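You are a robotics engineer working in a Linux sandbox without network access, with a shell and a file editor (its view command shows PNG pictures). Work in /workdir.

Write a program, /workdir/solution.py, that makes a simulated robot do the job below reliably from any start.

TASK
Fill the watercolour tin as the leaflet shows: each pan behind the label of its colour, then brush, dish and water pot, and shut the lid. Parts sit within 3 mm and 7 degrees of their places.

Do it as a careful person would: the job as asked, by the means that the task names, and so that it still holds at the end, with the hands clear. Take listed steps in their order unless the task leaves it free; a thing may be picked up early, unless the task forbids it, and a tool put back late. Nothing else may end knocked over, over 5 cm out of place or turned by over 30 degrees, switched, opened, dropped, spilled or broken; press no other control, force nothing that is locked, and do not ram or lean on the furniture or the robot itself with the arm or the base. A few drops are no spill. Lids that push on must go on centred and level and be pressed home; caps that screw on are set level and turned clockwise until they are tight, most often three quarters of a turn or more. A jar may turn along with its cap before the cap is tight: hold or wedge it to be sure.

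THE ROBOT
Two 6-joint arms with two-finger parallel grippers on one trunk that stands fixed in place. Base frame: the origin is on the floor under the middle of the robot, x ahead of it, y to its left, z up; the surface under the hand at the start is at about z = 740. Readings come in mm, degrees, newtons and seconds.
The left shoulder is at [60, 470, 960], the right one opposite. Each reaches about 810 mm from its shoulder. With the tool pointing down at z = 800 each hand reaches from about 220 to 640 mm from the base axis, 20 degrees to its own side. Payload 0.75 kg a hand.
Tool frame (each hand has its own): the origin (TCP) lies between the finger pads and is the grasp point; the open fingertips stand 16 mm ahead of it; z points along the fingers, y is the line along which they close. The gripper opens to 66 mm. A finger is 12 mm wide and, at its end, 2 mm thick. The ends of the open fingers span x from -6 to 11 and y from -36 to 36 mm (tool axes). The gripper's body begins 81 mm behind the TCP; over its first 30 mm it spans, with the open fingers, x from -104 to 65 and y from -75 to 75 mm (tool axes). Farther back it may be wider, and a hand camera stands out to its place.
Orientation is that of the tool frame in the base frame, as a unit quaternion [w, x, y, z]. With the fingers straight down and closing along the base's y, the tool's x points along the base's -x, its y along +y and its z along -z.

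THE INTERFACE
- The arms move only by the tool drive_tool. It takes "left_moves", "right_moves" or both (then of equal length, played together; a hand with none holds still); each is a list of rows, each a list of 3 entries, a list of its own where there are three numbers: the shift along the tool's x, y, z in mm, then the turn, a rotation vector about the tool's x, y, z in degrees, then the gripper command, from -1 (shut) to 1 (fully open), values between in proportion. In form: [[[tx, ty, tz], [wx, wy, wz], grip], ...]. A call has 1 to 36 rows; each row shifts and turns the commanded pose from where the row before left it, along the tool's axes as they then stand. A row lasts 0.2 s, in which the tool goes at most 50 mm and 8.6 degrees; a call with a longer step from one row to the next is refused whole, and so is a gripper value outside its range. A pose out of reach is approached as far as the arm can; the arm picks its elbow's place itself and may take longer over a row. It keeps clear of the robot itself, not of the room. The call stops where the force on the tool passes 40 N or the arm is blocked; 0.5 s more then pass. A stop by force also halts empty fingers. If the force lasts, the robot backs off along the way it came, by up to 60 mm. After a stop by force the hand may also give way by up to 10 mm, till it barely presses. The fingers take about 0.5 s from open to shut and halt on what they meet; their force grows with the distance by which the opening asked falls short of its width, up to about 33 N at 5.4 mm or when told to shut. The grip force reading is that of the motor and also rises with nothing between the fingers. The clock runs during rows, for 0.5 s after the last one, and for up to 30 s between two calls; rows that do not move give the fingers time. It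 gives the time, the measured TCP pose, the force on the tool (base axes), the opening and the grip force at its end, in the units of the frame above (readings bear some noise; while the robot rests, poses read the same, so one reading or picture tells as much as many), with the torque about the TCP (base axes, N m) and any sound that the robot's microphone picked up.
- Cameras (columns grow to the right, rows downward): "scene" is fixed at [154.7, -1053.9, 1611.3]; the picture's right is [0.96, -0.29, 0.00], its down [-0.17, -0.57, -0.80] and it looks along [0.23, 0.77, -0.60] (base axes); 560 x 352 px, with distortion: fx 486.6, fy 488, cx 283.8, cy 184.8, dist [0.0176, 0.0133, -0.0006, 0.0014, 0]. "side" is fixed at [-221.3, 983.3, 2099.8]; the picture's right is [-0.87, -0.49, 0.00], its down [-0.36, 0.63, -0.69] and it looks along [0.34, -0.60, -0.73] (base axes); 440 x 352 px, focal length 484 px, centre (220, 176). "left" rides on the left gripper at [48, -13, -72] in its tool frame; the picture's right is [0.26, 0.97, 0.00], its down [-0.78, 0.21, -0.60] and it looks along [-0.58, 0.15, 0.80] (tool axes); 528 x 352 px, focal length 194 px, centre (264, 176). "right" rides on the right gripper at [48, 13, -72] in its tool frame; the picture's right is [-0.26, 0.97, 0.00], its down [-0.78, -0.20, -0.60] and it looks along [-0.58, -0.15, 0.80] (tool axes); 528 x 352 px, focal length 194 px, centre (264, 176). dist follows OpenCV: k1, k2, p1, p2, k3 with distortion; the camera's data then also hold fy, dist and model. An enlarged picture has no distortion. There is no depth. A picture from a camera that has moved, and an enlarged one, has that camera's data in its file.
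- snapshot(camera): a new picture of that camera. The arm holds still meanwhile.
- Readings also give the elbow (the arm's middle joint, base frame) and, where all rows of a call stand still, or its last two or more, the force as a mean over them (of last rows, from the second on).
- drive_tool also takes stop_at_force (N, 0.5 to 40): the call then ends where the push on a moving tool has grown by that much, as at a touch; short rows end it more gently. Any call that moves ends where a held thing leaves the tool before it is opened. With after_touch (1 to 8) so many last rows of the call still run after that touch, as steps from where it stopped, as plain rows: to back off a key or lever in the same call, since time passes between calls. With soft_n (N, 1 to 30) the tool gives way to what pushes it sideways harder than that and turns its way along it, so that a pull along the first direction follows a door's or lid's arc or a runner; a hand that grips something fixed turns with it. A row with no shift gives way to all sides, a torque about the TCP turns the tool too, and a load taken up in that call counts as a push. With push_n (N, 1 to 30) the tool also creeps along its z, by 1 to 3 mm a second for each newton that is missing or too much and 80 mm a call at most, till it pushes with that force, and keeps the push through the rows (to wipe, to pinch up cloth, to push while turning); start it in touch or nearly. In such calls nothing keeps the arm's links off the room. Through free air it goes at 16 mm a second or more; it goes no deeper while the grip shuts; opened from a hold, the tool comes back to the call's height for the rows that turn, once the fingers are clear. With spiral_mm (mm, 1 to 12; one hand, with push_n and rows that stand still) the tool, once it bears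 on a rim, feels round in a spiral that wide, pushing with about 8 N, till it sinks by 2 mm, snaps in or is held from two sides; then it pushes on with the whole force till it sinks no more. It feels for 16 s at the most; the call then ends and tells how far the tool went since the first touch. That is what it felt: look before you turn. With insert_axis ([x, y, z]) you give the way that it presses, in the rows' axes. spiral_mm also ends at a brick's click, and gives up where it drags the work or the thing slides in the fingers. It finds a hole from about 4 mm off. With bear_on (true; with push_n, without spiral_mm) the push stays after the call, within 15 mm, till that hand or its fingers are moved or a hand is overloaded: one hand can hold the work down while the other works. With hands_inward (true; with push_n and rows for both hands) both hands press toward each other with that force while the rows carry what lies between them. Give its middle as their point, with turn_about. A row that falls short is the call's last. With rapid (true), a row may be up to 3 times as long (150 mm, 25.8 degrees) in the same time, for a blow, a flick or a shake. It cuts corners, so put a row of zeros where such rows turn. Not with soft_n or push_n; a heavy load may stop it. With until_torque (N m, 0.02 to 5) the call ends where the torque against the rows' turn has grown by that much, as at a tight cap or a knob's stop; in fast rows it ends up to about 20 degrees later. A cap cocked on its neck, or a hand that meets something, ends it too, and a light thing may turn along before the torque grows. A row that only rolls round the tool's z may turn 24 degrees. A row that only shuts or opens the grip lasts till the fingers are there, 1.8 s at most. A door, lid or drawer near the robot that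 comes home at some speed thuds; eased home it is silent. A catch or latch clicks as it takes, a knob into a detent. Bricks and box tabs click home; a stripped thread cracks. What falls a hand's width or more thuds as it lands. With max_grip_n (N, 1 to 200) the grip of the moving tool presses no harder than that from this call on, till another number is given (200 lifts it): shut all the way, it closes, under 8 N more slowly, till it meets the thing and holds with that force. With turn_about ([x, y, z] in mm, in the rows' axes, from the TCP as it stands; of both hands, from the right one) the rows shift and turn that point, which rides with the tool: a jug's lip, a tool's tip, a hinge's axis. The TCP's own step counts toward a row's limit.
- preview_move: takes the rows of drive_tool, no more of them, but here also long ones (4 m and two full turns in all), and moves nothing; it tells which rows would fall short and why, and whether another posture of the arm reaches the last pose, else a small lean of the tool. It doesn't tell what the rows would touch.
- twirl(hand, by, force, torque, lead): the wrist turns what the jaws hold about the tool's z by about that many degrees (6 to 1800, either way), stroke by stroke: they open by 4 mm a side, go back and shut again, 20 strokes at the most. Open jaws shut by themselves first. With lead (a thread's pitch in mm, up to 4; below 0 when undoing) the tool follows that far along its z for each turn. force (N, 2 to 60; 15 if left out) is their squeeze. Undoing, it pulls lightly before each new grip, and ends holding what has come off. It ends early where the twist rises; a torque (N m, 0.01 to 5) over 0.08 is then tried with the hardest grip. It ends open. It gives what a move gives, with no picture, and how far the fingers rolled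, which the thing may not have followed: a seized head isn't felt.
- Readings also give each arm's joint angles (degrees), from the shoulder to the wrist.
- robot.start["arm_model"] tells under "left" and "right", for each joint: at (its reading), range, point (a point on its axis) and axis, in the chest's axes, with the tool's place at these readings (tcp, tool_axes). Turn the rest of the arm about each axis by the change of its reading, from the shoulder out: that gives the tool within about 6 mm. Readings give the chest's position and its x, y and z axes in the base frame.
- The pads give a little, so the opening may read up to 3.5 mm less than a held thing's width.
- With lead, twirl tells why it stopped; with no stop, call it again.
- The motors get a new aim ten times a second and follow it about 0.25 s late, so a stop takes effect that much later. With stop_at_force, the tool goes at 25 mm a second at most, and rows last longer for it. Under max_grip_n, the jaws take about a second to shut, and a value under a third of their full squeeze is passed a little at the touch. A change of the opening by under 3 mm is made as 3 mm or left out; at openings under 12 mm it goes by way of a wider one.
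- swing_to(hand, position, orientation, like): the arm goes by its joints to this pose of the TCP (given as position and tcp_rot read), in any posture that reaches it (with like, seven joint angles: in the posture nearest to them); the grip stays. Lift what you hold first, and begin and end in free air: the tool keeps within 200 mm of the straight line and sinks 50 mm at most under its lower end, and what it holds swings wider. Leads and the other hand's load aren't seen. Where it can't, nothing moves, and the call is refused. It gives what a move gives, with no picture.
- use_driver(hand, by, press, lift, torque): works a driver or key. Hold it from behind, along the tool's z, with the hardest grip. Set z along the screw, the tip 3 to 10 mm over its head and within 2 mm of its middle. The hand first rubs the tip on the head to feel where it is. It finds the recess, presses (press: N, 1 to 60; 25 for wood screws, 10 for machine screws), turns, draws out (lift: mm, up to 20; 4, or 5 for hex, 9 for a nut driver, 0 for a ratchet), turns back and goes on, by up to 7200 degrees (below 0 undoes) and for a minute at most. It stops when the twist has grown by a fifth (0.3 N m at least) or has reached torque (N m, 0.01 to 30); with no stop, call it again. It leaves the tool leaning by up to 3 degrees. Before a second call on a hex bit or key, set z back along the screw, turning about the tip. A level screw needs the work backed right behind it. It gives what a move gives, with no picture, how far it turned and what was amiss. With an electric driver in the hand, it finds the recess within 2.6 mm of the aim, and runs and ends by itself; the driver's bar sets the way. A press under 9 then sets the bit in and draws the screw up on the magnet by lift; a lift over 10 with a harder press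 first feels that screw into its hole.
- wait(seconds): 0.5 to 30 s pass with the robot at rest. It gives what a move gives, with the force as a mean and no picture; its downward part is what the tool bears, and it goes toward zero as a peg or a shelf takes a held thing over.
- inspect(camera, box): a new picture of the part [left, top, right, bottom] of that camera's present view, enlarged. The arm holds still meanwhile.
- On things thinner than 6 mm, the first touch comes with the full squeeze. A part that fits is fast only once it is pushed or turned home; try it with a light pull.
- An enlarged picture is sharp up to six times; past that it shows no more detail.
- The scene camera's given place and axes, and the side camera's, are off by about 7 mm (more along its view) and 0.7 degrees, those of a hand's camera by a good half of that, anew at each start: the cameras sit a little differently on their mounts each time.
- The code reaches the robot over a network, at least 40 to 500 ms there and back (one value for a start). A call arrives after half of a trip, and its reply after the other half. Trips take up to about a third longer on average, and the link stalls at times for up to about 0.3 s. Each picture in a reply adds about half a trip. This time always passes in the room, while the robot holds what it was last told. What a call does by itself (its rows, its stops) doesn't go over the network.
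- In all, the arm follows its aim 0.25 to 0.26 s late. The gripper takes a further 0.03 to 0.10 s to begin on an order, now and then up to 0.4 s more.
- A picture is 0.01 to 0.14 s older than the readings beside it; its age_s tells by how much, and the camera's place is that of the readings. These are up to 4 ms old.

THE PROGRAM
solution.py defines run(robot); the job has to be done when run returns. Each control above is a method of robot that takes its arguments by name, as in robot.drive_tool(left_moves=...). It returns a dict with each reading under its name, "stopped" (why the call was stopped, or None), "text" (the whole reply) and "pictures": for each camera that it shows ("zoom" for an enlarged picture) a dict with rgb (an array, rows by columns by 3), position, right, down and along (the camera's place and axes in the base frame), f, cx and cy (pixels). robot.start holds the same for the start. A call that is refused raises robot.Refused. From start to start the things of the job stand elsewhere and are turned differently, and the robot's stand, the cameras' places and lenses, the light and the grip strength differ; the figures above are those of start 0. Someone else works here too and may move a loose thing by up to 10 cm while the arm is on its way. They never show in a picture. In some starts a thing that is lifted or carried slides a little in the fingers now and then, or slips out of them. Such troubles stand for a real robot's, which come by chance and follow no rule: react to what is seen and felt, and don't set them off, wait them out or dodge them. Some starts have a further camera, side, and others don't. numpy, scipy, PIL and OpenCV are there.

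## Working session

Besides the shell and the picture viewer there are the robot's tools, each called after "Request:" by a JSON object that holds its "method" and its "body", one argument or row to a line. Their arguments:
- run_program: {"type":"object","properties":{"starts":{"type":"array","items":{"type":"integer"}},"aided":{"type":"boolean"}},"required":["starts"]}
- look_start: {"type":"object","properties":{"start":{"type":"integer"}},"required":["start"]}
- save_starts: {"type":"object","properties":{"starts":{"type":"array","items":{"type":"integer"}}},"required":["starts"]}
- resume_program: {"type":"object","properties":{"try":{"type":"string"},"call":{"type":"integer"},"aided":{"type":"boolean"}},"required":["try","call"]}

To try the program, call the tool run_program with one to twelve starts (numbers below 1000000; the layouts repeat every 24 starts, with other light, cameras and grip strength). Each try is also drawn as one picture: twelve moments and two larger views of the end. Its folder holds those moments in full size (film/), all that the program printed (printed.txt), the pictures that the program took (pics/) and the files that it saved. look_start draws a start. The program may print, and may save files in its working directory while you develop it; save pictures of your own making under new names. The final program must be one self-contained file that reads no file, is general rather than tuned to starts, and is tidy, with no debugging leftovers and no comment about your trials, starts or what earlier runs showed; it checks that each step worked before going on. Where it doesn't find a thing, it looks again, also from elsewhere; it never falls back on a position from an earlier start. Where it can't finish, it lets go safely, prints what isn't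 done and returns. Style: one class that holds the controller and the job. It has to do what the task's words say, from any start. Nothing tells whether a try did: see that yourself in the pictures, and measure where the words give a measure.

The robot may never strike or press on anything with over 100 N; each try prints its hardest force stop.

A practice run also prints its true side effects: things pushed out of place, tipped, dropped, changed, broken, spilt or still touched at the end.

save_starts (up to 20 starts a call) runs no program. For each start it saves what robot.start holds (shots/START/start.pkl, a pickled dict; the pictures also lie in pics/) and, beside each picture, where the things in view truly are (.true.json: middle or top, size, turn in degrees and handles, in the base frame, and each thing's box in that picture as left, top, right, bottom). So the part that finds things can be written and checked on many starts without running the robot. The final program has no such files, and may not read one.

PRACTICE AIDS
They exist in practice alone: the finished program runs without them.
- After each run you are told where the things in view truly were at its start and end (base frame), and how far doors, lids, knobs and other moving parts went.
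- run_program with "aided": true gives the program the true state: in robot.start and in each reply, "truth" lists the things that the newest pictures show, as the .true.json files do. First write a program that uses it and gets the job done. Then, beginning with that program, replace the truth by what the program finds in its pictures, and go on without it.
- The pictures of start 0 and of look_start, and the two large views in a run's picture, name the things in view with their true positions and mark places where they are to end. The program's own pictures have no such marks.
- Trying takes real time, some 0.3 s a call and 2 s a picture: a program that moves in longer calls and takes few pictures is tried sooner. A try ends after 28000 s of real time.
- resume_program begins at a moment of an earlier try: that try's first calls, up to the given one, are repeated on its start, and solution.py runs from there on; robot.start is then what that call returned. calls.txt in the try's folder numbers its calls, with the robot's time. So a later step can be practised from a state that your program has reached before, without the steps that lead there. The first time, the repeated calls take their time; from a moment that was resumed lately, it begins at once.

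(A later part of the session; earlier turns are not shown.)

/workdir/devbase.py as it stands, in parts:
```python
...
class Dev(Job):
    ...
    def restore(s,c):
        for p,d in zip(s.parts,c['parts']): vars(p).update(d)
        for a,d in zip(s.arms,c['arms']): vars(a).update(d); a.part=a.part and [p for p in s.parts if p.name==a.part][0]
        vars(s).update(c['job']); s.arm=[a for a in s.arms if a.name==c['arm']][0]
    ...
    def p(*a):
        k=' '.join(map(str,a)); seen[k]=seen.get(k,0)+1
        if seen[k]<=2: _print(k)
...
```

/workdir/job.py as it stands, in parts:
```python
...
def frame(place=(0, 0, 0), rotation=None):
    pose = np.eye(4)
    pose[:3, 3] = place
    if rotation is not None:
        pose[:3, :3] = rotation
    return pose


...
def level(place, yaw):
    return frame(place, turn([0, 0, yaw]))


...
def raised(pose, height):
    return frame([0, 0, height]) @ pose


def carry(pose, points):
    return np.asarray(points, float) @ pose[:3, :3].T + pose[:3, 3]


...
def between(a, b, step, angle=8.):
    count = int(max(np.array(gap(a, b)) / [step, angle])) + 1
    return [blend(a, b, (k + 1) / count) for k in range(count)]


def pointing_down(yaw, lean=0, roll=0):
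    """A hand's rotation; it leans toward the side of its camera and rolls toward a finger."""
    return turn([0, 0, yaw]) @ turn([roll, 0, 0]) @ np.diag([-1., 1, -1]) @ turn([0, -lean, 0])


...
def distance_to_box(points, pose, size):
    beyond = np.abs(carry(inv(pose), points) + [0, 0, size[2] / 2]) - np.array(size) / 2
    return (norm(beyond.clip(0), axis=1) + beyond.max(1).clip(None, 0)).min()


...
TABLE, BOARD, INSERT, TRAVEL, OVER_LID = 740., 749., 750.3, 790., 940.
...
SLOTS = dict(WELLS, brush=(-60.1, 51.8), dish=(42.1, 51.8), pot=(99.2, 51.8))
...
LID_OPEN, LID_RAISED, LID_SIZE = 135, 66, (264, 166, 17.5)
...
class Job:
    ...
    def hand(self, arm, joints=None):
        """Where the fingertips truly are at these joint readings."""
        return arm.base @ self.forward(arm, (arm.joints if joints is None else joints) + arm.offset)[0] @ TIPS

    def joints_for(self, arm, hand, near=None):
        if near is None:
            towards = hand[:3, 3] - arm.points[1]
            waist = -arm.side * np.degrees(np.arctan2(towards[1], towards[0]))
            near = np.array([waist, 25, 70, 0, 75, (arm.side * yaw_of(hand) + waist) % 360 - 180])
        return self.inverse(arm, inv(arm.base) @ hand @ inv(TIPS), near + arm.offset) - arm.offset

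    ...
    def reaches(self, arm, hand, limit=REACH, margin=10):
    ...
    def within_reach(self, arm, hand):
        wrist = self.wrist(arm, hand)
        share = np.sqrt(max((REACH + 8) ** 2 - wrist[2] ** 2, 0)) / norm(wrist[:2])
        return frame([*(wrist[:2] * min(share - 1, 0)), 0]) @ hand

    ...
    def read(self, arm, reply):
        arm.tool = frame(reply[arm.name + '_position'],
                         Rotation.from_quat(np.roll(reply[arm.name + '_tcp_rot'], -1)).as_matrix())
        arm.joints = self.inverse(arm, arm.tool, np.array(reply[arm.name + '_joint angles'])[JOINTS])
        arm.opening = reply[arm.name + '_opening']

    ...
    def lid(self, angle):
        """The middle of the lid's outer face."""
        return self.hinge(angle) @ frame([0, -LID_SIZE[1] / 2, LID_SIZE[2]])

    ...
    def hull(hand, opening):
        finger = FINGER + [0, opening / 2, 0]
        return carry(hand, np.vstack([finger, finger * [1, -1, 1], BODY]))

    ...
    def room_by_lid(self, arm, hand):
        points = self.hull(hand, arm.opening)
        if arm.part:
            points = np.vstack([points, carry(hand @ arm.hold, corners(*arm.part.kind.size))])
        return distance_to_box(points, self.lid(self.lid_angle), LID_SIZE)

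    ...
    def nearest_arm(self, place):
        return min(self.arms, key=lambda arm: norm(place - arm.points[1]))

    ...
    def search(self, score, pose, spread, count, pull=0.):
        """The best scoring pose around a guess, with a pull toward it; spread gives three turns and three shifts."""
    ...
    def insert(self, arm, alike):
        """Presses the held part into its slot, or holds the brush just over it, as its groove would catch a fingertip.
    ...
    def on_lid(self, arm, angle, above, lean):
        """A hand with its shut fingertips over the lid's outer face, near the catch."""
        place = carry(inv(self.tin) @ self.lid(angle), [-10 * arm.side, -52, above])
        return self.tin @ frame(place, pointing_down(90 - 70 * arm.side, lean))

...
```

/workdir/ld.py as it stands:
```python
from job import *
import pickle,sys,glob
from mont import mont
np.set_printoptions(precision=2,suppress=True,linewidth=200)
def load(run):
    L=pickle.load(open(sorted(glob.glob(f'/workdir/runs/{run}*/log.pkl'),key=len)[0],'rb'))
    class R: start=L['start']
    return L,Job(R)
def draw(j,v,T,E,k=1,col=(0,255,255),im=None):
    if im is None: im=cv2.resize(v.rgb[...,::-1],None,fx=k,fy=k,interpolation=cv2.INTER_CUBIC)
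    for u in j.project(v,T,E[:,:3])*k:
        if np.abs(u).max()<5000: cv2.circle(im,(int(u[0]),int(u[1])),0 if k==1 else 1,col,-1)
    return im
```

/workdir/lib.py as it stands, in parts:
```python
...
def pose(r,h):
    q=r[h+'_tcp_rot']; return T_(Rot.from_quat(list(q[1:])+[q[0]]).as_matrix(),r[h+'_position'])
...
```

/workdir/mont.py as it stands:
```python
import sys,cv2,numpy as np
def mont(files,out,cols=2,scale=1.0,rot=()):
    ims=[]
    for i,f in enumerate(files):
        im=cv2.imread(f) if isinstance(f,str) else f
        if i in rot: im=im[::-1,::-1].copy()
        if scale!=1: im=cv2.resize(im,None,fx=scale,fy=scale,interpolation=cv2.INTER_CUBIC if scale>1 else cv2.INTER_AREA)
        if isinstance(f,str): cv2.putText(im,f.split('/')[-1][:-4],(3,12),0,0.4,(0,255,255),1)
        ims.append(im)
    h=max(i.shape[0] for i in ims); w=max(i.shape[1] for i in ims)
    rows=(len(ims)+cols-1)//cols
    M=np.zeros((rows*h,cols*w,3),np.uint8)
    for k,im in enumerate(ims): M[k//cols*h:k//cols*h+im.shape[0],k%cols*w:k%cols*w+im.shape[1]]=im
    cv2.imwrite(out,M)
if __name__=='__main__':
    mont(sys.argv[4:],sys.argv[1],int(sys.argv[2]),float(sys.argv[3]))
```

View /workdir/pics/m.png

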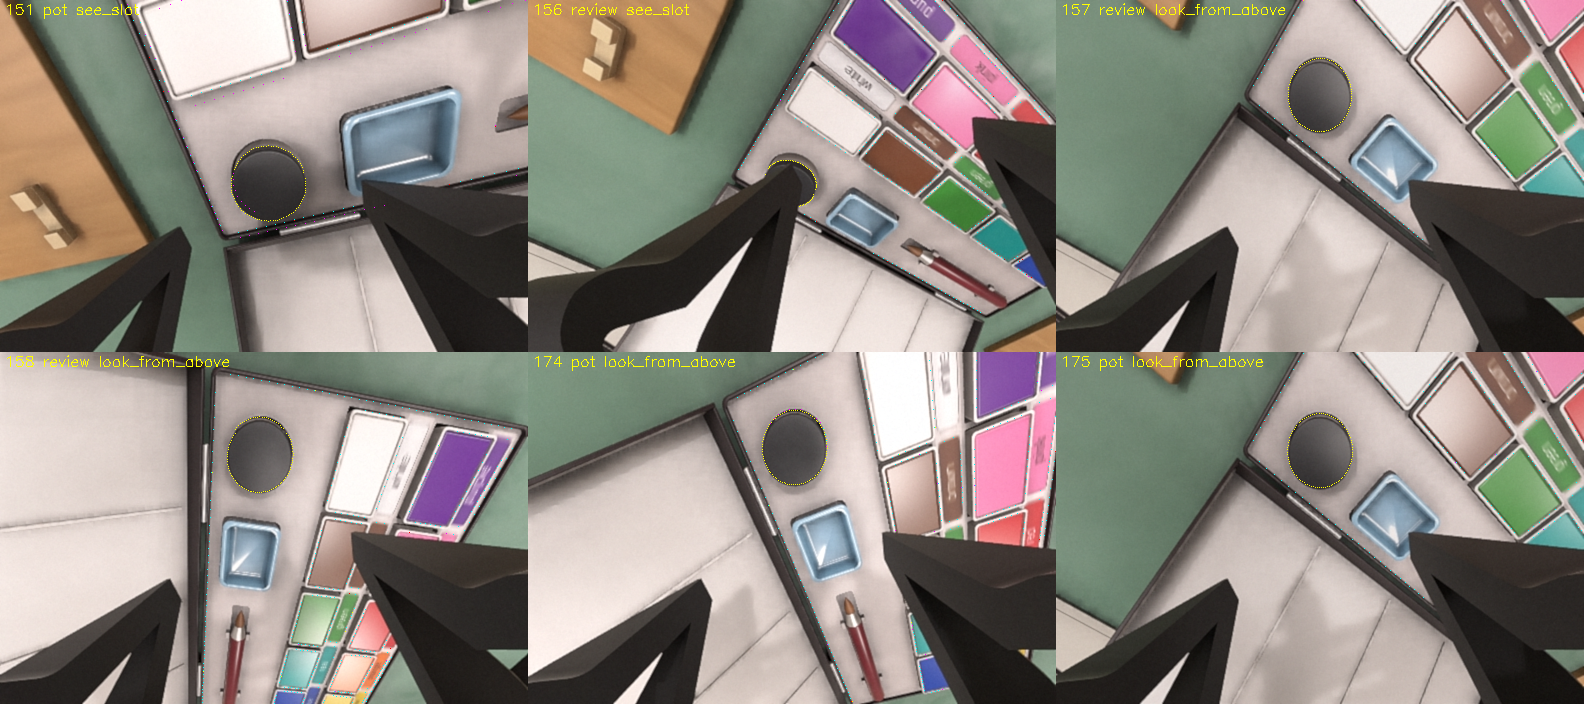

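Request:
{"method": "resume_program", "body": {
  "try": "056_start228",
  "call": 546,
  "aided": true
}}

```text
start 228: the program crashed; ended at 956 s after 1 calls; force stops 0; side effects: travel tin lid is still touched; picture: runs/057_start228/film.png
truly, at the start (base frame, mm): watercolour tin middle [460.0, 55.0, 747.0], turned -114.0 degrees; teal refill pan middle [395.0, 365.0, 756.0], turned -93.0 degrees; red refill pan middle [395.0, 289.0, 756.0], turned 33.0 degrees; white refill pan middle [457.0, 361.0, 756.0], turned -93.0 degrees; yellow refill pan middle [452.0, 277.0, 756.0], turned -93.0 degrees; brown refill pan middle [519.0, 358.0, 756.0], turned -93.0 degrees; pink refill pan middle [514.0, 274.0, 756.0], turned -93.0 degrees; blue refill pan middle [574.0, 337.0, 756.0], turned 122.0 degrees; orange refill pan middle [576.0, 270.0, 756.0], turned -93.0 degrees; green refill pan middle [454.0, -145.0, 756.0], turned -46.0 degrees; purple refill pan middle [424.0, -248.0, 756.0], turned -101.0 degrees; travel brush middle [616.0, -238.0, 760.0], turned -10.0 degrees; small blue dish middle [527.0, -182.0, 756.0], turned -101.0 degrees; little water pot middle [522.0, -250.0, 758.0], turned 64.0 degrees; brush board middle [524.0, -224.0, 749.0], turned -101.0 degrees; watercolour tin lid middle [594.0, -4.0, 802.0], turned to 135.0 degrees (shut 0.0, open 135.0)
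truly, at the end (base frame, mm): watercolour tin middle [473.0, 26.0, 747.0], turned -119.0 degrees; teal refill pan middle [497.0, 72.0, 751.0], turned -119.0 degrees; red refill pan middle [433.0, 49.0, 751.0], turned -119.0 degrees; white refill pan middle [422.0, -62.0, 751.0], turned -119.0 degrees; yellow refill pan middle [482.0, 138.0, 751.0], turned 61.0 degrees; brown refill pan middle [448.0, -18.0, 751.0], turned -119.0 degrees; pink refill pan middle [409.0, 4.0, 751.0], turned -119.0 degrees; blue refill pan middle [521.0, 116.0, 751.0], turned -119.0 degrees; orange refill pan middle [458.0, 93.0, 751.0], turned -119.0 degrees; green refill pan middle [472.0, 27.0, 751.0], turned 61.0 degrees; purple refill pan middle [383.0, -40.0, 751.0], turned -119.0 degrees; travel brush middle [548.0, 54.0, 753.0], turned -29.0 degrees; small blue dish middle [499.0, -36.0, 751.0], turned -119.0 degrees; little water pot middle [471.0, -85.0, 753.0], turned 5.0 degrees; watercolour tin lid middle [530.0, -5.0, 834.0], turned to 70.4 degrees (shut 0.0, open 135.0); teal letter peg middle [507.0, -567.0, 762.0], turned -90.0 degrees
truly, parts that move: watercolour tin lid turns from 0 (shut) to 135 (open) degrees: 135 at the start, 66.7 to 135 on the way, 70.4 at the end
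{'name': 'watercolour tin', 'centre': [473.0, 26.0, 747.0], 'size': [262.0, 158.0, 14.0], 'yaw': -119.0, 'tilt': 0, 'foot_top_z': [740.0, 754.0]}
{'name': 'watercolour tin lid', 'centre': [530.0, -5.0, 834.0], 'handles': [[501.0, 11.0, 909.0]], 'moves': 'turns', 'axis': [0.49, 0.87, 0.0], 'pivot': [543.0, -13.0, 754.0], 'now': 70.4, 'shut_open': [0.0, 135.0]}
Traceback (most recent call last):
  File "solution.py", line 6, in run
    print(r['left_position'],r['right_position'])
          ~^^^^^^^^^^^^^^^^^
KeyError: 'left_position'
```

View /workdir/runs/057_start228/film.png

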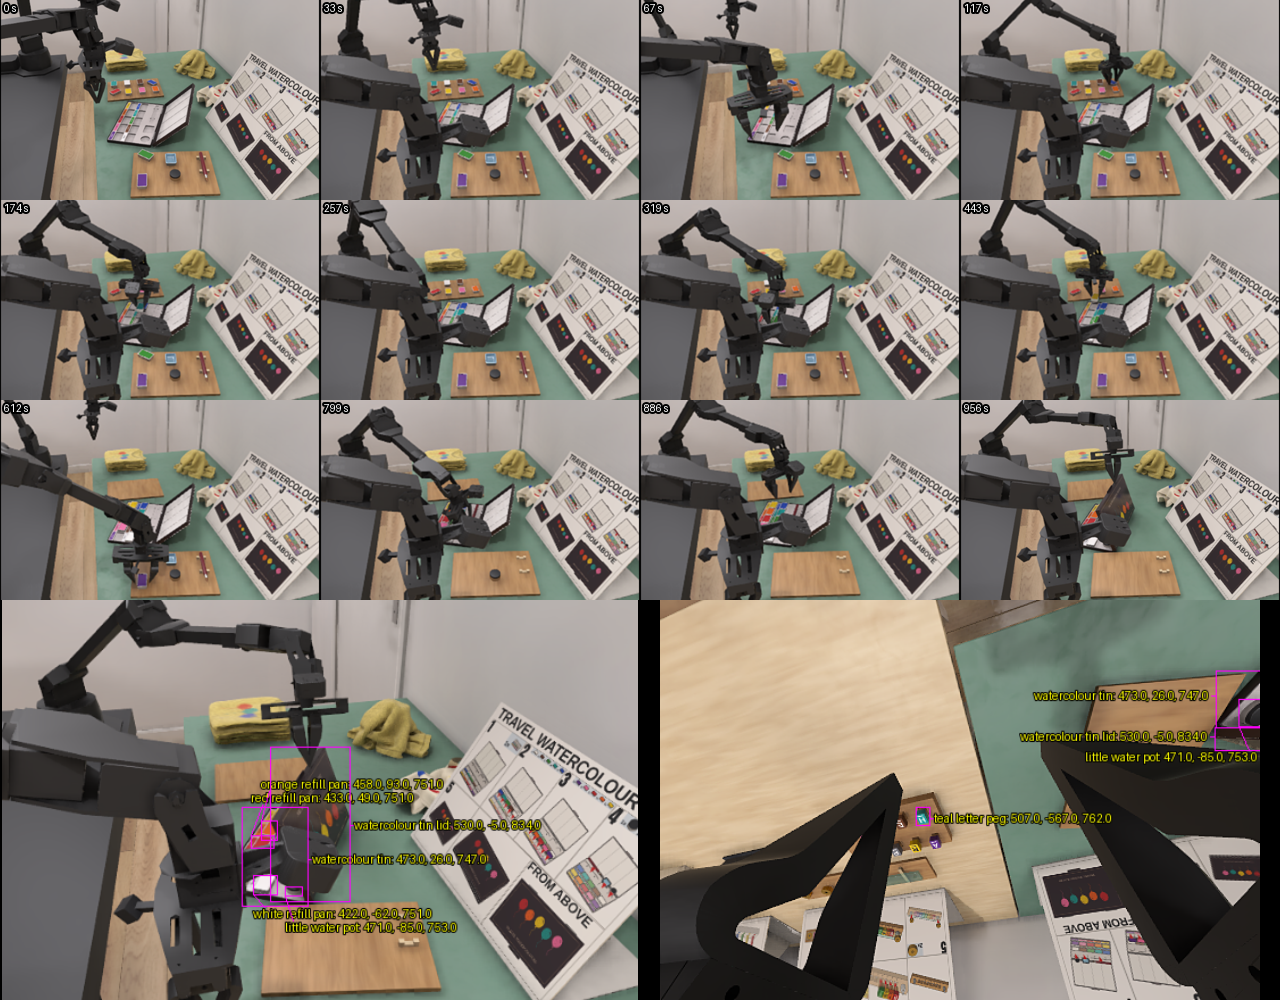

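```bash
cd /workdir; cat devrun.py; cat sim1.py; cat stress.py
```

```text
import pickle, numpy as np, time
np.set_printoptions(precision=2,suppress=True,linewidth=200)
class Proxy:
    def __init__(s,robot):
        s._r=robot; s.start=robot.start; s.Refused=robot.Refused; s.log=[]; s.n=0; s.truth={}; s.last=robot.start; s._t(robot.start)
    def _t(s,r):
        for t in r.get('truth') or []: s.truth[t['name'].replace(' refill pan','').split()[-1]]=t
    def __getattr__(s,n):
        f=getattr(s._r,n)
        def g(**kw):
            s.n+=1; r=f(**kw); s.log.append((n,kw,{k:v for k,v in r.items() if k not in('pictures','truth')})); s._t(r)
            if 'left_position' in r: s.last=r
            return r
        return g
    def save(s,**extra): pickle.dump(dict(start=s.start,log=s.log,**extra),open('log.pkl','wb'))
from ld import *
import devbase,copy
L,j=load(sys.argv[1]); c=L['points'][int(sys.argv[2])]
devbase.Dev.restore(j,copy.deepcopy(c))
for p in j.parts:
    if p.pose is None or p.seated: continue
    s=''
    for n in range(5):
        r=j.plan(p,[])
        if r[0]>35: r=j.plan(p,j.free_spots(p))
        if r[1] is None: s+='X'; break
        arm=r[1]; arm.part=p; hold=inv(r[2])
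        cost,place,home=j.destination(arm,p,hold,[])
        if cost>35: cost,place,home=j.destination(arm,p,hold,j.free_spots(p))
        arm.part=None
        s+=f' {arm.name[0]}{tilt_of(r[2]):.0f}/{r[0]:.0f}'
        if home: p.seated=True; p.rest=p.slot; break
        p.pose=level(place[:3,3],yaw_of(place)); p.relays+=1; s+=str((inv(j.tin)@place)[:2,3].round())
    print(p.name,s)
from ld import *
import devbase,time,copy
runs='047_start144 047_start145 048_start146 048_start147 048_start148 048_start149 048_start150 048_start151 048_start152 048_start153 048_start154 048_start155 048_start156 048_start157 047_start134 045_start135 045_start136 045_start137 045_start138 045_start139'.split()
k=int(sys.argv[1]); rng=np.random.default_rng(k)
for run in runs[k::2]:
    L,j=load(run)
    c=[c for n,c in sorted(L['points'].items())][0]
    for trial in range(2):
        devbase.Dev.restore(j,copy.deepcopy(c))
        tx,ty=rng.uniform(400,510),rng.choice([-1,1])*rng.uniform(90,190)
        dyaw=rng.uniform(-115,-68)-yaw_of(j.tin)
        D=level([tx,ty,0],dyaw*0)@frame([-j.tin[0,3],-j.tin[1,3],0])
        j.tin=D@j.tin; j.surveyed=j.tin; j.mat.camera=D@j.mat.camera; j.mat.hand=D@j.mat.hand
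        for p in j.parts:
            if p.pose is not None: p.pose=D@p.pose
        out=[]; t=time.time()
        for p in j.parts:
            if p.pose is None: out.append(p.name+':unseen'); continue
            s=''
            for n in range(5):
                r=j.plan(p,[])
                if r[0]>35: r=j.plan(p,j.free_spots(p))
                if r[1] is None: s+=f'X({p.pose[0,3]:.0f},{p.pose[1,3]:.0f})'; break
                arm=r[1]; arm.part=p
                hold=frame(rng.normal(size=3)*[1,0,1],turn([0,rng.normal()*1.5,0]))@inv(r[2])
                cost,place,home=j.destination(arm,p,hold,[])
                if cost>35: cost,place,home=j.destination(arm,p,hold,j.free_spots(p))
                arm.part=None
                s+=arm.name[0]+f'{tilt_of(r[2]):.0f}'
                if place is None: s+='B'; p.relays+=1; continue
                if home: p.seated=True; p.rest=p.slot; break
                p.pose=level(place[:3,3],yaw_of(place)); p.relays+=1
            else: s+='LOOP'
            if not p.seated: p.pose=None
            if n or 'X' in s: out.append(p.name+':'+s)
        ok=any(all(j.reaches(arm,j.fork(arm,style,*pose),REACH+10,4) for pose in ((135,23,70),(135,23),(95,),(58,),(58,8,60))) for style,arm in product(FORKS,j.arms))
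        print(run,j.tin[:2,3].round(),round(yaw_of(j.tin)),'fork',ok,' '.join(out),f'{time.time()-t:.0f}s',flush=True)
```

```bash
cd /workdir; cat > t1.py <<'EOF'
from ld import *
import devbase,copy
L,j=load('056_start228'); c=L['points'][542]
devbase.Dev.restore(j,copy.deepcopy(c))
j.tin=level([460.1,53.2,748],-113.2); j.lid_angle=66
for a in j.arms: print(a.name,j.hand(a)[:3,3],a.parked,a.opening)
for k in (544,545,546): print(L['log'][k][0],{a:b for a,b in L['log'][k][2].items() if 'position' in a or 'force' in a or a=='stopped'})
arm=j.arms[0]
start=66
lean = next(lean for lean in range(10, 61, 5) if lean == 60 or all(j.reaches(arm, j.on_lid(arm, angle, 10, lean)) for angle in (start, 0)))
goal=j.within_reach(arm, j.on_lid(arm, start, 40, lean)); print(lean,goal[:3,3],j.on_lid(arm, start, 40, lean)[:3,3], j.room_by_lid(arm,goal))
s=j.hand(arm)
spin = j.hand(arm, (arm.joints + j.joints_for(arm, goal)) / 2)[:3, :3]
for height, detour in ((0, 0), (0, 60), (50, 0), (50, 60), (110, 0), (150, 60)):
    first, last = (raised(pose, max(TRAVEL + height - pose[2, 3], 0)) for pose in (s, goal))
    middle = frame((first + last)[:3, 3] / 2 - detour * j.tin[:3, 1], spin)
    route = [j.within_reach(arm, pose) for pose in (first, middle, last)] + [goal]
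    room = min(j.room_by_lid(arm, pose) for a, b in zip(route[:2], route[1:]) for pose in between(a, b, 15))
    room3 = min(j.room_by_lid(arm, pose) for a, b in zip(route[:3], route[1:]) for pose in between(a, b, 15))
    print(height,detour,round(room,1),round(room3,1),[carry(inv(j.tin),p[:3,3]).round() for p in route])
EOF
python t1.py
```

```text
left [332.08 450.26 961.24] True 66.0
right [ 419.56 -104.87  939.  ] False 65.6
drive_tool {'stopped': None, 'left_position': [335.2, 450.2, 974.3], 'left_contact_force': [1.2, -0.2, 0.7], 'left_grasp_force': 0.1, 'right_position': [333.0, -446.6, 980.5], 'right_contact_force': [-0.8, -0.3, -1.4], 'right_grasp_force': 0.0, 'chest position': [0.0, -0.0, 960.0]}
drive_tool {'stopped': None, 'left_position': [526.1, 48.8, 926.2], 'left_contact_force': [-13.6, 12.0, -1.2], 'left_mean force': [-13.62, 11.2, -0.28], 'left_grasp_force': 22.2, 'right_position': [332.9, -446.4, 980.4], 'right_contact_force': [-0.2, -0.9, 0.9], 'right_mean force': [-0.49, -0.71, 0.34], 'right_grasp_force': 0.3, 'chest position': [0.0, -0.0, 960.0]}
drive_tool {'stopped': None, 'left_position': [419.8, 86.6, 802.4], 'left_contact_force': [3.3, -1.4, -0.9], 'left_grasp_force': 22.8, 'right_position': [332.8, -446.2, 980.3], 'right_contact_force': [-0.7, -0.9, 0.2], 'right_grasp_force': 0.1, 'chest position': [0.0, -0.0, 960.0]}
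25 [521.2   41.92 898.42] [534.46  32.21 898.42] -7.330540667427158
0 0 -7.3 -7.3 [array([-315., -274.,  213.]), array([-164., -107.,  182.]), array([-14.,  61., 150.]), array([-14.,  61., 150.])]
0 60 -7.3 -7.3 [array([-315., -274.,  213.]), array([-164., -167.,  182.]), array([-14.,  61., 150.]), array([-14.,  61., 150.])]
50 0 -7.3 -7.3 [array([-315., -274.,  213.]), array([-164., -107.,  182.]), array([-14.,  61., 150.]), array([-14.,  61., 150.])]
50 60 -7.3 -7.3 [array([-315., -274.,  213.]), array([-164., -167.,  182.]), array([-14.,  61., 150.]), array([-14.,  61., 150.])]
110 0 -7.0 -7.3 [array([-315., -274.,  213.]), array([-164., -107.,  183.]), array([-14.,  60., 152.]), array([-14.,  61., 150.])]
150 60 27.2 -7.3 [array([-315., -274.,  213.]), array([-164., -167.,  203.]), array([-16.,  50., 192.]), array([-14.,  61., 150.])]
```

```bash
cd /workdir; cat > lids.py <<'EOF'
import sys,glob,re,numpy as np
for r in sys.argv[1:]:
  for d in sorted(glob.glob(f'runs/{r}_start*')):
    try: T=open(d+'/trace.txt').read().split('\n')
    except: continue
    i=[k for k,l in enumerate(T) if 'CLOSE' in l]
    if not i: continue
    out=[];p0=None
    for l in T[i[0]:]:
        m=re.search(r'SURVEY (\w).*TRUE \[(.*?), (.*?), .*?\] (\S+) (\S+)',l)
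        if m:
            p=np.array([float(m[2]),float(m[3]),float(m[4])]); 
            if p0 is None: p0=p; out.append(str(p))
            out.append(f'{m[1]}{m[5]}({np.hypot(*(p-p0)[:2]):.0f})')
        if 'RAISE' in l: out.append('R')
        if l.endswith('PRESS'): out.append('P')
        if 'TROUBLE' in l: out.append('TROUBLE')
    print(d[5:],' '.join(out))
EOF
python lids.py 042 044 045 046 047 048 051 053 054 056
```

```text
042_start72 [479.   1. -71.] l135.0(0) R l65.2(0) P r-0.0(0) P r-0.0(0)
042_start73 [414. -16. -85.] l135.0(0) R l67.4(0) P r-0.0(0)
042_start74 [438.  33. -86.] l135.0(0) R l64.8(0) P l-0.0(0)
042_start75 [ 426.   -2. -100.] l135.0(0) R r135.0(0) r66.5(0) P l-0.0(0)
042_start76 [ 439. -157.  -88.] r135.0(0) R r65.6(0) P r-0.0(0)
042_start77 [500. -10. -84.] l135.0(0) R l70.7(0) P r-0.0(1) P r-0.0(1)
042_start78 [ 487.    0. -105.] l135.0(0) R r135.0(0) r67.0(0) P l41.3(45) P r-0.0(45)
042_start79 [483.  -5. -95.] l135.0(0) R r135.0(0) r64.9(0) P r-0.0(1) P r-0.0(1)
042_start80 [ 448. -152.  -84.] r135.0(0) R r65.0(0) P r-0.0(0)
042_start81 [418. -60. -93.] l135.0(0) R r135.0(0) r65.1(0) P r-0.0(0)
042_start82 [510.  -8. -86.] l135.0(0) R l69.2(1) P r53.6(48) R l53.6(48) l35.2(48) P l-0.0(48)
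042_start89 [462. -67. -82.] l135.0(0) R l66.1(0) P r-0.0(0)
044_start107 [413. -53. -83.] l135.0(0) R l64.6(0) P r-0.0(3)
044_start108 [ 463.   53. -114.] l135.0(0) R r135.0(0) r66.2(0) P l42.5(48) P l-0.0(49)
044_start109 [ 468.  -96. -113.] l135.0(0) R r135.0(0) r65.5(0) P r-0.0(1)
044_start110 [482.  -7. -79.] l135.0(0) R l67.0(0) P r39.8(53) P l-0.0(53)
044_start111 [ 404.   54. -110.] l135.0(0) R r135.0(0) r64.6(1) P l-0.0(1)
044_start112 [491.   9. -74.] l135.0(0) R l66.9(0) P r40.5(53) P l-0.0(53)
044_start113 [464. -68. -82.] l135.0(0) R l68.2(0) P r-0.0(0)
044_start114 [450.  57. -91.] l135.0(0) R l67.9(0) P l-0.0(0)
044_start115 [466.  -7. -85.] l135.0(0) R l67.6(0) P r-0.0(0)
044_start120 [477.   3. -72.] l135.0(0) R l65.5(0) P r37.5(47) P l-0.0(47)
044_start121 [415. -17. -86.] l135.0(0) R l67.3(0) P r-0.0(0)
044_start122 [437.  37. -86.] l135.0(0) R l64.0(1) P l-0.0(1)
045_start123 [ 426.   -3. -100.] l135.0(0) R r135.0(0) r65.9(0) P l-0.0(0)
045_start124 [ 437. -157.  -88.] r135.0(0) R r66.0(0) P r-0.0(0)
045_start125 [495. -13. -85.] l135.0(0) R l70.1(0) P r-0.0(0) P r-0.0(0)
045_start126 [ 488.    1. -105.] l135.0(0) R r135.0(0) r68.1(0) P l-0.0(0) P l-0.0(0)
045_start127 [482.  -4. -95.] l135.0(0) R r135.0(0) r65.5(0) P l-0.0(0) P l-0.0(0)
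045_start128 [ 446. -153.  -84.] r135.0(0) R r63.3(0) P r-0.0(1)
045_start129 [419. -57. -93.] l135.0(0) R r135.0(0) r63.5(0) P r-0.0(0)
045_start135 [ 404.   54. -110.] l135.0(0) R r135.0(0) r65.4(1) P l-0.0(1)
045_start136 [493.   6. -74.] l135.0(0) R l66.4(1) P r47.0(44) R l47.0(44) l35.4(44) P l-0.0(44)
045_start137 [463. -67. -82.] l135.0(0) R l68.4(0) P r-0.0(0)
045_start138 [449.  57. -91.] l135.0(0) R l68.7(1) P l-0.0(0)
045_start139 [466.  -6. -85.] l135.0(0) R l66.4(1) P r-0.0(0)
047_start126 [ 488.    2. -105.] l135.0(0) R r135.0(0) r68.4(1) P l-0.0(0) P l-0.0(0)
047_start130 [514.  -6. -86.] l135.0(0) R l68.5(0) P r-0.0(0) P r-0.0(0)
047_start131 [412. -52. -83.] l135.0(0) R l63.6(0) P r-0.0(1)
047_start132 [ 460.   55. -114.] l135.0(0) R r135.0(0) r66.7(0) P l42.7(51) P l-0.0(51)
047_start133 [ 471.  -96. -113.] l135.0(0) R r135.0(0) r64.5(0) P r-0.0(0)
047_start134 [482.  -9. -79.] l135.0(0) R l68.7(0) P r39.4(51) P l-0.0(51)
047_start144 [477.   0. -72.] l135.0(0) R l65.0(0) P r40.1(51) P l-0.0(51)
047_start145 [413. -16. -86.] l135.0(0) R l65.9(0) P r-0.0(0)
048_start146 [443.  32. -86.] l135.0(0) R l64.9(0) P l-0.0(1)
048_start147 [ 429.   -2. -100.] l135.0(0) R r135.0(0) r64.7(0) P l-0.0(0)
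048_start149 [498. -10. -85.] l135.0(0) R l70.4(0) P r-0.0(0) P r-0.0(0)
048_start150 [ 489.   -1. -106.] l135.0(0) R r135.0(0) r67.6(0) P l-0.0(0) P l-0.0(0)
048_start151 [481.  -6. -95.] l135.0(0) R r135.0(0) r67.9(1) P r-0.0(1)
048_start152 [ 447. -154.  -84.] r135.0(0) R r65.9(0) P r-0.0(1)
048_start153 [415. -59. -94.] l135.0(0) R r135.0(0) r65.5(0) P r-0.0(0)
048_start154 [510.  -6. -86.] l135.0(0) R l66.0(0) P r43.5(59) R l43.5(59) l34.4(59) P l-0.0(59)
048_start155 [413. -53. -83.] l135.0(0) R l66.3(0) P r-0.0(0)
048_start156 [ 462.   54. -114.] l135.0(0) R r135.0(0) r65.3(3) P l41.0(47) P l-0.0(47)
048_start157 [ 469.  -95. -113.] l135.0(0) R r135.0(0) r63.8(1) P r-0.0(1)
053_start192 [480.   1. -72.] l135.0(0) R l64.0(0) P r-0.0(0) P r-0.0(0)
053_start193 [418. -16. -86.] l135.0(0) R l67.6(1) P r-0.0(0)
053_start194 [438.  37. -85.] l135.0(0) R l64.7(0) P l-0.0(0)
053_start195 [ 426.   -3. -100.] l135.0(0) R r135.0(0) r65.9(0) P l-0.0(0)
053_start196 [ 438. -157.  -88.] r135.0(0) R r65.8(0) P r-0.0(0)
053_start197 [497. -11. -85.] l135.0(0) R l72.0(0) P r-0.0(0) P r-0.0(0)
053_start198 [ 491.    1. -106.] l135.0(0) R r135.0(0) r67.0(0) P l-0.0(0) P l-0.0(1)
053_start199 [481.  -6. -95.] l135.0(0) R r135.0(0) r65.8(0) P r-0.0(1)
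053_start200 [ 448. -154.  -84.] r135.0(0) R r66.0(0) P r-0.0(0)
053_start201 [418. -59. -93.] l135.0(0) R l67.0(0) P r-0.0(0)
053_start202 [510.  -7. -86.] l135.0(0) R l67.3(0) P r-0.0(1) P r-0.0(1)
053_start203 [410. -53. -83.] l135.0(0) R l65.4(0) P r-0.0(0)
054_start196 [ 438. -158.  -87.] r135.0(0) R r65.7(0) P r-0.0(0)
054_start204 [ 462.   56. -114.] l135.0(0) R r135.0(0) r66.2(1) P l31.9(56) P l-0.0(56)
054_start205 [ 523. -108. -114.] l135.0(0) R r135.0(0) r66.3(0) P r-0.0(0)
054_start206 [482.  -8. -79.] l135.0(0) R l68.0(0) P r40.5(50) P l-0.0(50)
054_start207 [ 403.   52. -110.] l135.0(0) R r135.0(0) r62.8(0) P l-0.0(0)
054_start208 [489.  10. -75.] l135.0(0) R l68.2(0) P r38.6(49) P l-0.0(49)
054_start209 [462. -66. -83.] l135.0(0) R l67.2(0) P r-0.0(0)
054_start210 [450.  56. -91.] l135.0(0) R l66.5(0) P l-0.0(0)
054_start211 [466.  -4. -84.] l135.0(0) R l67.9(0) P r-0.0(0)
054_start216 [481.   2. -71.] l135.0(0) R l65.2(0) P r-0.0(1) P r-0.0(1)
054_start217 [417. -17. -85.] l135.0(0) R l67.0(0) P r-0.0(0)
054_start218 [437.  36. -86.] l135.0(0) R l62.8(0) P l-0.0(0)
056_start221 [499. -10. -85.] l135.0(0) R l68.5(0) P r-0.0(0) P r-0.0(0)
056_start222 [ 487.    1. -106.] l135.0(0) R r135.0(0) r66.1(0) P l-0.0(0) P l-0.0(1)
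056_start223 [484.  -7. -94.] l135.0(0) R r135.0(0) r63.2(1) P r-0.0(1)
056_start224 [ 448. -154.  -84.] r135.0(0) R r65.2(0) P r-0.0(0)
056_start225 [417. -57. -93.] l135.0(0) R r135.0(0) r63.8(0) P r-0.0(0)
056_start226 [511.  -8. -85.] l135.0(0) R l65.9(1) P r-0.0(1) P r-0.0(1)
056_start227 [415. -53. -83.] l135.0(0) R l65.1(1) P r-0.0(0)
056_start228 [ 461.   54. -113.] l135.0(0) R r135.0(0) r66.7(0) P l34.8(54) P l-0.0(54)
056_start229 [ 468.  -97. -113.] l135.0(0) R r135.0(0) r66.5(0) P r-0.0(1)
056_start230 [484.  -8. -79.] l135.0(0) R l64.5(0) P r-0.0(0) P r-0.0(0)
056_start231 [ 406.   54. -110.] l135.0(0) R r135.0(0) r64.9(0) P l-0.0(0)
056_start232 [492.  11. -74.] l135.0(0) R l68.5(0) P r-0.0(0) P r-0.0(0)
```

```bash
cd /workdir; cat > t2.py <<'EOF'
from ld import *
import devbase,copy
L,j=load('056_start228'); c=L['points'][542]
devbase.Dev.restore(j,copy.deepcopy(c))
for a in j.arms: a.base=np.eye(4); a.opening=0
def probe(above):
  for x,y,yaw in [(461,54,-113),(510,-6,-86),(482,-8,-79),(491,9,-74),(523,-108,-114),(487,0,-105),(404,54,-110),(560,0,-90),(560,60,-110),(560,-60,-70),(530,30,-65),(530,-30,-115),(590,0,-90),(448,-154,-84),(350,0,-90)]:
    j.tin=level([x,y,750.3],yaw); j.lid_angle=66; out=[]
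    near=j.nearest_arm(carry(j.tin,[0,-56,0]))
    for arm in j.arms:
        lean=next((lean for lean in range(10,61,5) if all(j.reaches(arm,j.on_lid(arm,*p,lean)) for p in ((66,above),(0,0)))),None)
        if lean is None: out.append(arm.name[0]+'--'); continue
        g=j.on_lid(arm,66,above,lean)
        pts=j.hull(j.on_lid(arm,66,0,lean),0); up=pts[carry(inv(j.on_lid(arm,66,0,lean)),pts)[:,2]<-20]
        out.append(f'{arm.name[0]}{"*" if arm is near else " "} lean {lean} room {j.room_by_lid(arm,g):.0f} upper {distance_to_box(up,j.lid(66),LID_SIZE):.0f}')
    print(x,y,yaw,' | '.join(out))
probe(30)
EOF
python t2.py; grep -A28 " PRESS$" runs/056_start221/trace.txt | cut -c1-150 | head -50
```

```text
461 54 -113 l* lean 35 room 14 upper -5 | r  lean 30 room 17 upper -7
510 -6 -86 l  lean 40 room 6 upper -6 | r* lean 45 room -1 upper -7
482 -8 -79 l  lean 30 room 17 upper -7 | r* lean 40 room 6 upper -6
491 9 -74 l  lean 30 room 17 upper -7 | r* lean 55 room -7 upper -8
523 -108 -114 l-- | r* lean 15 room 23 upper -4
487 0 -105 l* lean 50 room -3 upper -7 | r  lean 30 room 17 upper -7
404 54 -110 l* lean 15 room 23 upper -4 | r  lean 20 room 21 upper -5
560 0 -90 l* lean 60 room -8 upper -7 | r  lean 60 room -8 upper -7
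560 60 -110 l-- | r--
560 -60 -70 l-- | r--
530 30 -65 l* lean 30 room 17 upper -7 | r--
530 -30 -115 l-- | r* lean 30 room 17 upper -7
590 0 -90 l-- | r--
448 -154 -84 l-- | r* lean 10 room 24 upper -3
350 0 -90 l* lean 10 room 24 upper -3 | r  lean 10 room 24 upper -3
[586 v183 901s] PRESS
[590 v183 918s]   ease press_lid z775.9 [0.9 1.3 1.1] [1.8, 1.8, 1.6] 
[591 v183 919s]   ease press_lid z772.9 [0.1 0.9 0.9] [-0.1, 0.8, 2.7] 
[592 v183 920s]   ease press_lid z769.9 [0.4 1.2 2.9] [0.8, -0.8, 5.5] 
[593 v183 921s]   ease press_lid z766.9 [0.9 1.8 5.8] [-2.1, -2.4, 8.0] 
[594 v183 922s]   ease press_lid z763.9 [1.4 2.5 8.9] [-8.3, -8.1, 10.2] 
[595 v183 923s]   ease press_lid z760.9 [ 3.1  3.9 11.8] [-3.0, -3.8, 12.6] 
[596 v183 925s] PRESSED False
[596 v183 925s] CLOSE
[598 v184 928s]   face True (150, 1.0) 0.6s
[598 v184 928s] SURVEY right [504.9  -8.5 750.3] -83.3 lid 0.3 TRUE [499.0, -10.0, 747.0] -85.0 -0.0
[598 v184 928s] PRESS
[601 v184 936s]   ease press_lid z777.5 [1.1 0.9 0.7] [1.8, 1.7, 1.5] 
[602 v184 937s]   ease press_lid z774.5 [0.7 0.6 1.3] [1.3, 0.4, 2.6] 
[603 v184 938s]   ease press_lid z771.5 [ 0.   0.1 -0.5] [-2.6, -2.7, 1.6] 
[604 v184 938s]   ease press_lid z768.5 [0.2 0.  2.1] [-3.7, -4.6, 5.4] 
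[605 v184 939s]   ease press_lid z765.5 [0.6 0.5 5.1] [-4.7, -4.1, 8.6] 
[606 v184 940s]   ease press_lid z762.5 [0.9 1.3 8.1] [-4.4, -4.7, 9.5] 
[607 v184 941s]   ease press_lid z759.5 [ 1.5  2.1 10.8] [-6.0, -6.4, 12.2] 
[608 v184 942s]   ease press_lid z756.5 [ 2.3  3.1 14.1] [-5.1, -5.1, 15.2] 
[609 v184 944s] PRESSED True
[609 v184 944s] CLOSE
[611 v185 947s]   face True (146, 0.9931972789115646) 0.9s
[611 v185 947s] SURVEY right [504.8  -8.3 750.3] -83.2 lid 0.6 TRUE [499.0, -10.0, 747.0] -85.0 -0.0
```

```bash
cd /workdir; cat > t2.py <<'EOF'
from ld import *
import devbase,copy
L,j=load('056_start228'); c=L['points'][542]
devbase.Dev.restore(j,copy.deepcopy(c))
for a in j.arms: a.base=np.eye(4); a.opening=0
def on_lid(arm,angle,above,lean,k,yaw):
    place = carry(inv(j.tin) @ j.lid(angle), [-(10+k*angle) * arm.side, -52, above])
    return j.tin @ frame(place, pointing_down(90 - yaw * arm.side, lean))
def probe(above,k,yaw):
  print('k',k,'yaw',yaw)
  for x,y,tw in [(461,54,-113),(510,-6,-86),(482,-8,-79),(491,9,-74),(523,-108,-114),(487,0,-105),(404,54,-110),(560,0,-90),(560,60,-110),(560,-60,-70),(530,30,-65),(530,-30,-115),(590,0,-90),(448,-154,-84),(350,0,-90)]:
    j.tin=level([x,y,750.3],tw); j.lid_angle=66; out=[]
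    for arm in j.arms:
        lean=next((lean for lean in range(10,61,5) if all(j.reaches(arm,on_lid(arm,*p,lean,k,yaw)) for p in ((66,above),(30,0),(0,0)))),None)
        if lean is None: out.append(arm.name[0]+'--'); continue
        g=on_lid(arm,66,above,lean,k,yaw); h=on_lid(arm,66,0,lean,k,yaw)
        pts=j.hull(h,0); up=pts[carry(inv(h),pts)[:,2]<-20]
        out.append(f'{arm.name[0]} lean {lean} room {j.room_by_lid(arm,g):.0f} upper {distance_to_box(up,j.lid(66),LID_SIZE):.0f}')
    print('  ',x,y,tw,' | '.join(out))
probe(30,1.2,70); probe(30,1.2,85)
EOF
python t2.py
```

```text
k 1.2 yaw 70
   461 54 -113 l lean 30 room 17 upper -7 | r lean 20 room 21 upper -5
   510 -6 -86 l lean 25 room 20 upper -6 | r lean 30 room 17 upper -7
   482 -8 -79 l lean 15 room 23 upper -4 | r lean 30 room 17 upper -7
   491 9 -74 l lean 10 room 24 upper -3 | r lean 45 room 7 upper -7
   523 -108 -114 l-- | r lean 10 room 24 upper -3
   487 0 -105 l lean 40 room 11 upper -6 | r lean 10 room 24 upper -3
   404 54 -110 l lean 10 room 24 upper -3 | r lean 10 room 24 upper -3
   560 0 -90 l lean 45 room 7 upper -7 | r lean 45 room 7 upper -7
   560 60 -110 l-- | r lean 45 room 7 upper -7
   560 -60 -70 l lean 40 room 11 upper -6 | r--
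   530 30 -65 l lean 15 room 23 upper -4 | r--
   530 -30 -115 l-- | r lean 15 room 23 upper -4
   590 0 -90 l lean 55 room 2 upper -6 | r lean 55 room 2 upper -6
   448 -154 -84 l lean 45 room 7 upper -7 | r lean 10 room 24 upper -3
   350 0 -90 l lean 10 room 24 upper -3 | r lean 10 room 24 upper -3
k 1.2 yaw 85
   461 54 -113 l-- | r lean 20 room 25 upper -5
   510 -6 -86 l lean 30 room 21 upper -7 | r lean 45 room 15 upper -8
   482 -8 -79 l lean 15 room 26 upper -4 | r lean 45 room 15 upper -8
   491 9 -74 l lean 10 room 26 upper -4 | r--
   523 -108 -114 l-- | r lean 10 room 26 upper -4
   487 0 -105 l-- | r lean 15 room 26 upper -4
   404 54 -110 l lean 10 room 26 upper -4 | r lean 10 room 26 upper -4
   560 0 -90 l-- | r--
   560 60 -110 l-- | r lean 45 room 15 upper -8
   560 -60 -70 l lean 45 room 15 upper -8 | r--
   530 30 -65 l lean 15 room 26 upper -4 | r--
   530 -30 -115 l-- | r lean 15 room 26 upper -4
   590 0 -90 l-- | r--
   448 -154 -84 l lean 50 room 13 upper -7 | r lean 10 room 26 upper -4
   350 0 -90 l lean 10 room 26 upper -4 | r lean 10 room 26 upper -4
```

```bash
cd /workdir; cat > jumps.py <<'EOF'
import sys,glob,pickle,numpy as np
sys.path.insert(0,'/workdir')
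from job import *
for r in sys.argv[1:]:
  for d in sorted(glob.glob(f'runs/{r}_start*')):
    try: L=pickle.load(open(d+'/log.pkl','rb'))
    except Exception as e: continue
    out=[]; prev={}; tags=[]; ptin=None
    for i,v in enumerate(L['views']):
        tag=v.tag.split(' ')[0]; tags.append(tag)
        for n,t in v.truth.items():
            if n not in SLOTS and n!='tin' and n!='board': continue
            if n=='board': continue
            p=np.array(t['centre'])
            if n in prev:
                q,k,tq=prev[n]
                if t is not tq and t!=tq:
                    dd=np.linalg.norm(p-q)
                    handled=n in tags[max(k-1,0):]
                    intin=p[2]<754 and q[2]<754 and n!='tin'
                    if dd>(3.5 if n=='tin' else 4) and not handled and not intin: out.append(f'{n}:{dd:.0f}@v{k}-{i}({tags[k]}>{v.tag})')
                    prev[n]=(p,i,t)
            else: prev[n]=(p,i,t)
    print(d[5:],' '.join(out))
EOF
python jumps.py 048 053 054 056 | cut -c1-330
```

```text
048_start146 tin:4@v25-33(blue>teal see_slot)
048_start147 
048_start148 
048_start149 
048_start150 
048_start151 
048_start152 
048_start153 
048_start154 tin:59@v171-190(pot>lid look_from_above)
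048_start155 
048_start156 tin:50@v162-163(lid>lid look_from_above)
048_start157 
053_start192 
053_start193 
053_start194 
053_start195 
053_start196 
053_start197 
053_start198 
053_start199 
053_start200 
053_start201 
053_start202 
053_start203 
054_start196 tin:4@v45-65(teal>brown look_from_above)
054_start204 tin:57@v165-166(lid>lid look_from_above)
054_start205 tin:5@v0-23(cal>blue confirm) tin:50@v23-24(blue>blue confirm)
054_start206 tin:50@v111-189(red>lid look_from_above)
054_start207 
054_start208 tin:5@v47-61(green>brown see_slot) pink:86@v0-84(cal>orange confirm) tin:49@v166-188(pot>lid look_from_above)
054_start209 
054_start210 pink:59@v0-78(cal>orange confirm)
054_start211 
054_start216 
054_start217 
054_start218 
056_start221 
056_start222 
056_start223 
056_start224 
056_start225 
056_start226 
056_start227 
056_start228 tin:54@v101-168(pink>lid look_from_above)
056_start229 
056_start230 
056_start231 
056_start232 tin:5@v47-61(green>brown see_slot)
```

```bash
cd /workdir; cat > t3.py <<'EOF'
from ld import *
for run,n in (('054_start208','pink'),('054_start210','pink'),('054_start205','tin')):
    L,j=load(run); last=None
    print(run,[t['centre'] for t in L['start']['truth'] if n in t['name']])
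    for i,v in enumerate(L['views'][:100]):
        t=v.truth.get(n)
        if t and t!=last: print('  ',i,v.tag,t['centre'],t['yaw']); last=t
EOF
python t3.py; grep -E "TROUBLE|scan" runs/054_start208/trace.txt runs/054_start210/trace.txt | cut -c1-330
```

```text
054_start208 [[450.0, 249.0, 756.0]]
   0 cal look_from_above [450.0, 249.0, 756.0] -81.0
   84 orange confirm [367.0, 273.0, 756.0] -75.0
054_start210 [[472.0, 283.0, 756.0]]
   0 cal look_from_above [472.0, 283.0, 756.0] -82.0
   78 orange confirm [462.0, 341.0, 756.0] -82.0
   99 pink see_hold [464.0, 340.0, 784.0] -83.0
054_start205 [[465.0, -99.0, 747.0]]
   0 cal look_from_above [465.0, -99.0, 747.0] -113.0
   23 blue confirm [470.0, -100.0, 747.0] -113.0
   24 blue confirm [518.0, -113.0, 747.0] -114.0
   40 blue see_slot [519.0, -112.0, 747.0] -114.0
   54 teal see_slot [520.0, -111.0, 747.0] -114.0
runs/054_start208/trace.txt:[33 v14 63s] scan green:377,-219,90/10 purple:373,-291,120/7 brush:560,-262,-90/3 dish:466,-221,87/5 pot:463,-306,0/2
runs/054_start208/trace.txt:[35 v15 70s] scan green:377,-219,90/10 purple:372,-291,120/3 brush:562,-262,-90/1 dish:465,-221,87/2 pot:464,-306,0/2
runs/054_start208/trace.txt:[38 v16 83s] scan blue:520,356,138/3 teal:320,310,99/5 green:377,-219,90/10 brown:444,330,99/2 white:382,320,99/2 yellow:396,236,99/5 orange:534,246,81/5 red:320,238,135/4 pink:458,246,99/3 purple:372,-291,120/3 brush:562,-262,-90/1 dish:465,-221,87/2 pot:464,-306,0/2
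runs/054_start208/trace.txt:[40 v17 91s] scan blue:519,355,135/3 teal:320,310,99/5 green:377,-219,90/10 brown:443,330,99/2 white:380,320,99/2 yellow:396,236,99/5 orange:532,246,81/5 red:320,238,135/4 pink:456,246,99/3 purple:372,-291,120/3 brush:562,-262,-90/1 dish:465,-221,87/2 pot:464,-306,0/2
runs/054_start208/trace.txt:[334 v100 535s] TROUBLE it is not where it was 39.9
runs/054_start208/trace.txt:[338 v101 540s] scan purple:372,-291,120/3 brush:562,-262,-90/1 dish:465,-221,87/2 pot:464,-306,0/2
runs/054_start208/trace.txt:[340 v102 547s] scan pink:373,272,105/5 purple:372,-291,120/3 brush:562,-262,-90/1 dish:465,-221,87/2 pot:464,-306,0/2
runs/054_start210/trace.txt:[33 v14 59s] scan green:315,-164,87/13 purple:309,-249,87/9 brush:497,-216,-93/5 dish:422,-187,177/8 pot:398,-256,0/10
runs/054_start210/trace.txt:[35 v15 66s] scan green:315,-164,87/13 purple:309,-249,87/9 brush:499,-217,-93/3 dish:422,-187,177/8 pot:397,-257,0/8
runs/054_start210/trace.txt:[38 v16 79s] scan blue:525,354,174/2 teal:345,348,96/4 green:315,-164,87/13 brown:469,364,96/2 white:407,356,96/2 yellow:418,272,96/3 orange:543,288,96/5 red:356,264,96/5 pink:480,280,96/5 purple:309,-249,87/9 brush:499,-217,-93/3 dish:422,-187,177/8 pot:397,-257,0/8
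runs/054_start210/trace.txt:[40 v17 87s] scan blue:522,355,174/2 teal:344,348,96/3 green:315,-164,87/13 brown:467,365,96/2 white:405,357,96/2 yellow:418,272,96/3 orange:540,289,96/5 red:356,264,96/5 pink:479,281,96/5 purple:309,-249,87/9 brush:499,-217,-93/3 dish:422,-187,177/8 pot:397,-257,0/8
runs/054_start210/trace.txt:[315 v94 457s] TROUBLE it is not where it was 39.7
runs/054_start210/trace.txt:[319 v95 462s] scan purple:309,-249,87/9 brush:499,-217,-93/3 dish:422,-187,177/8 pot:397,-257,0/8
runs/054_start210/trace.txt:[321 v96 469s] scan pink:470,339,96/3 purple:309,-249,87/9 brush:499,-217,-93/3 dish:422,-187,177/8 pot:397,-257,0/8
```

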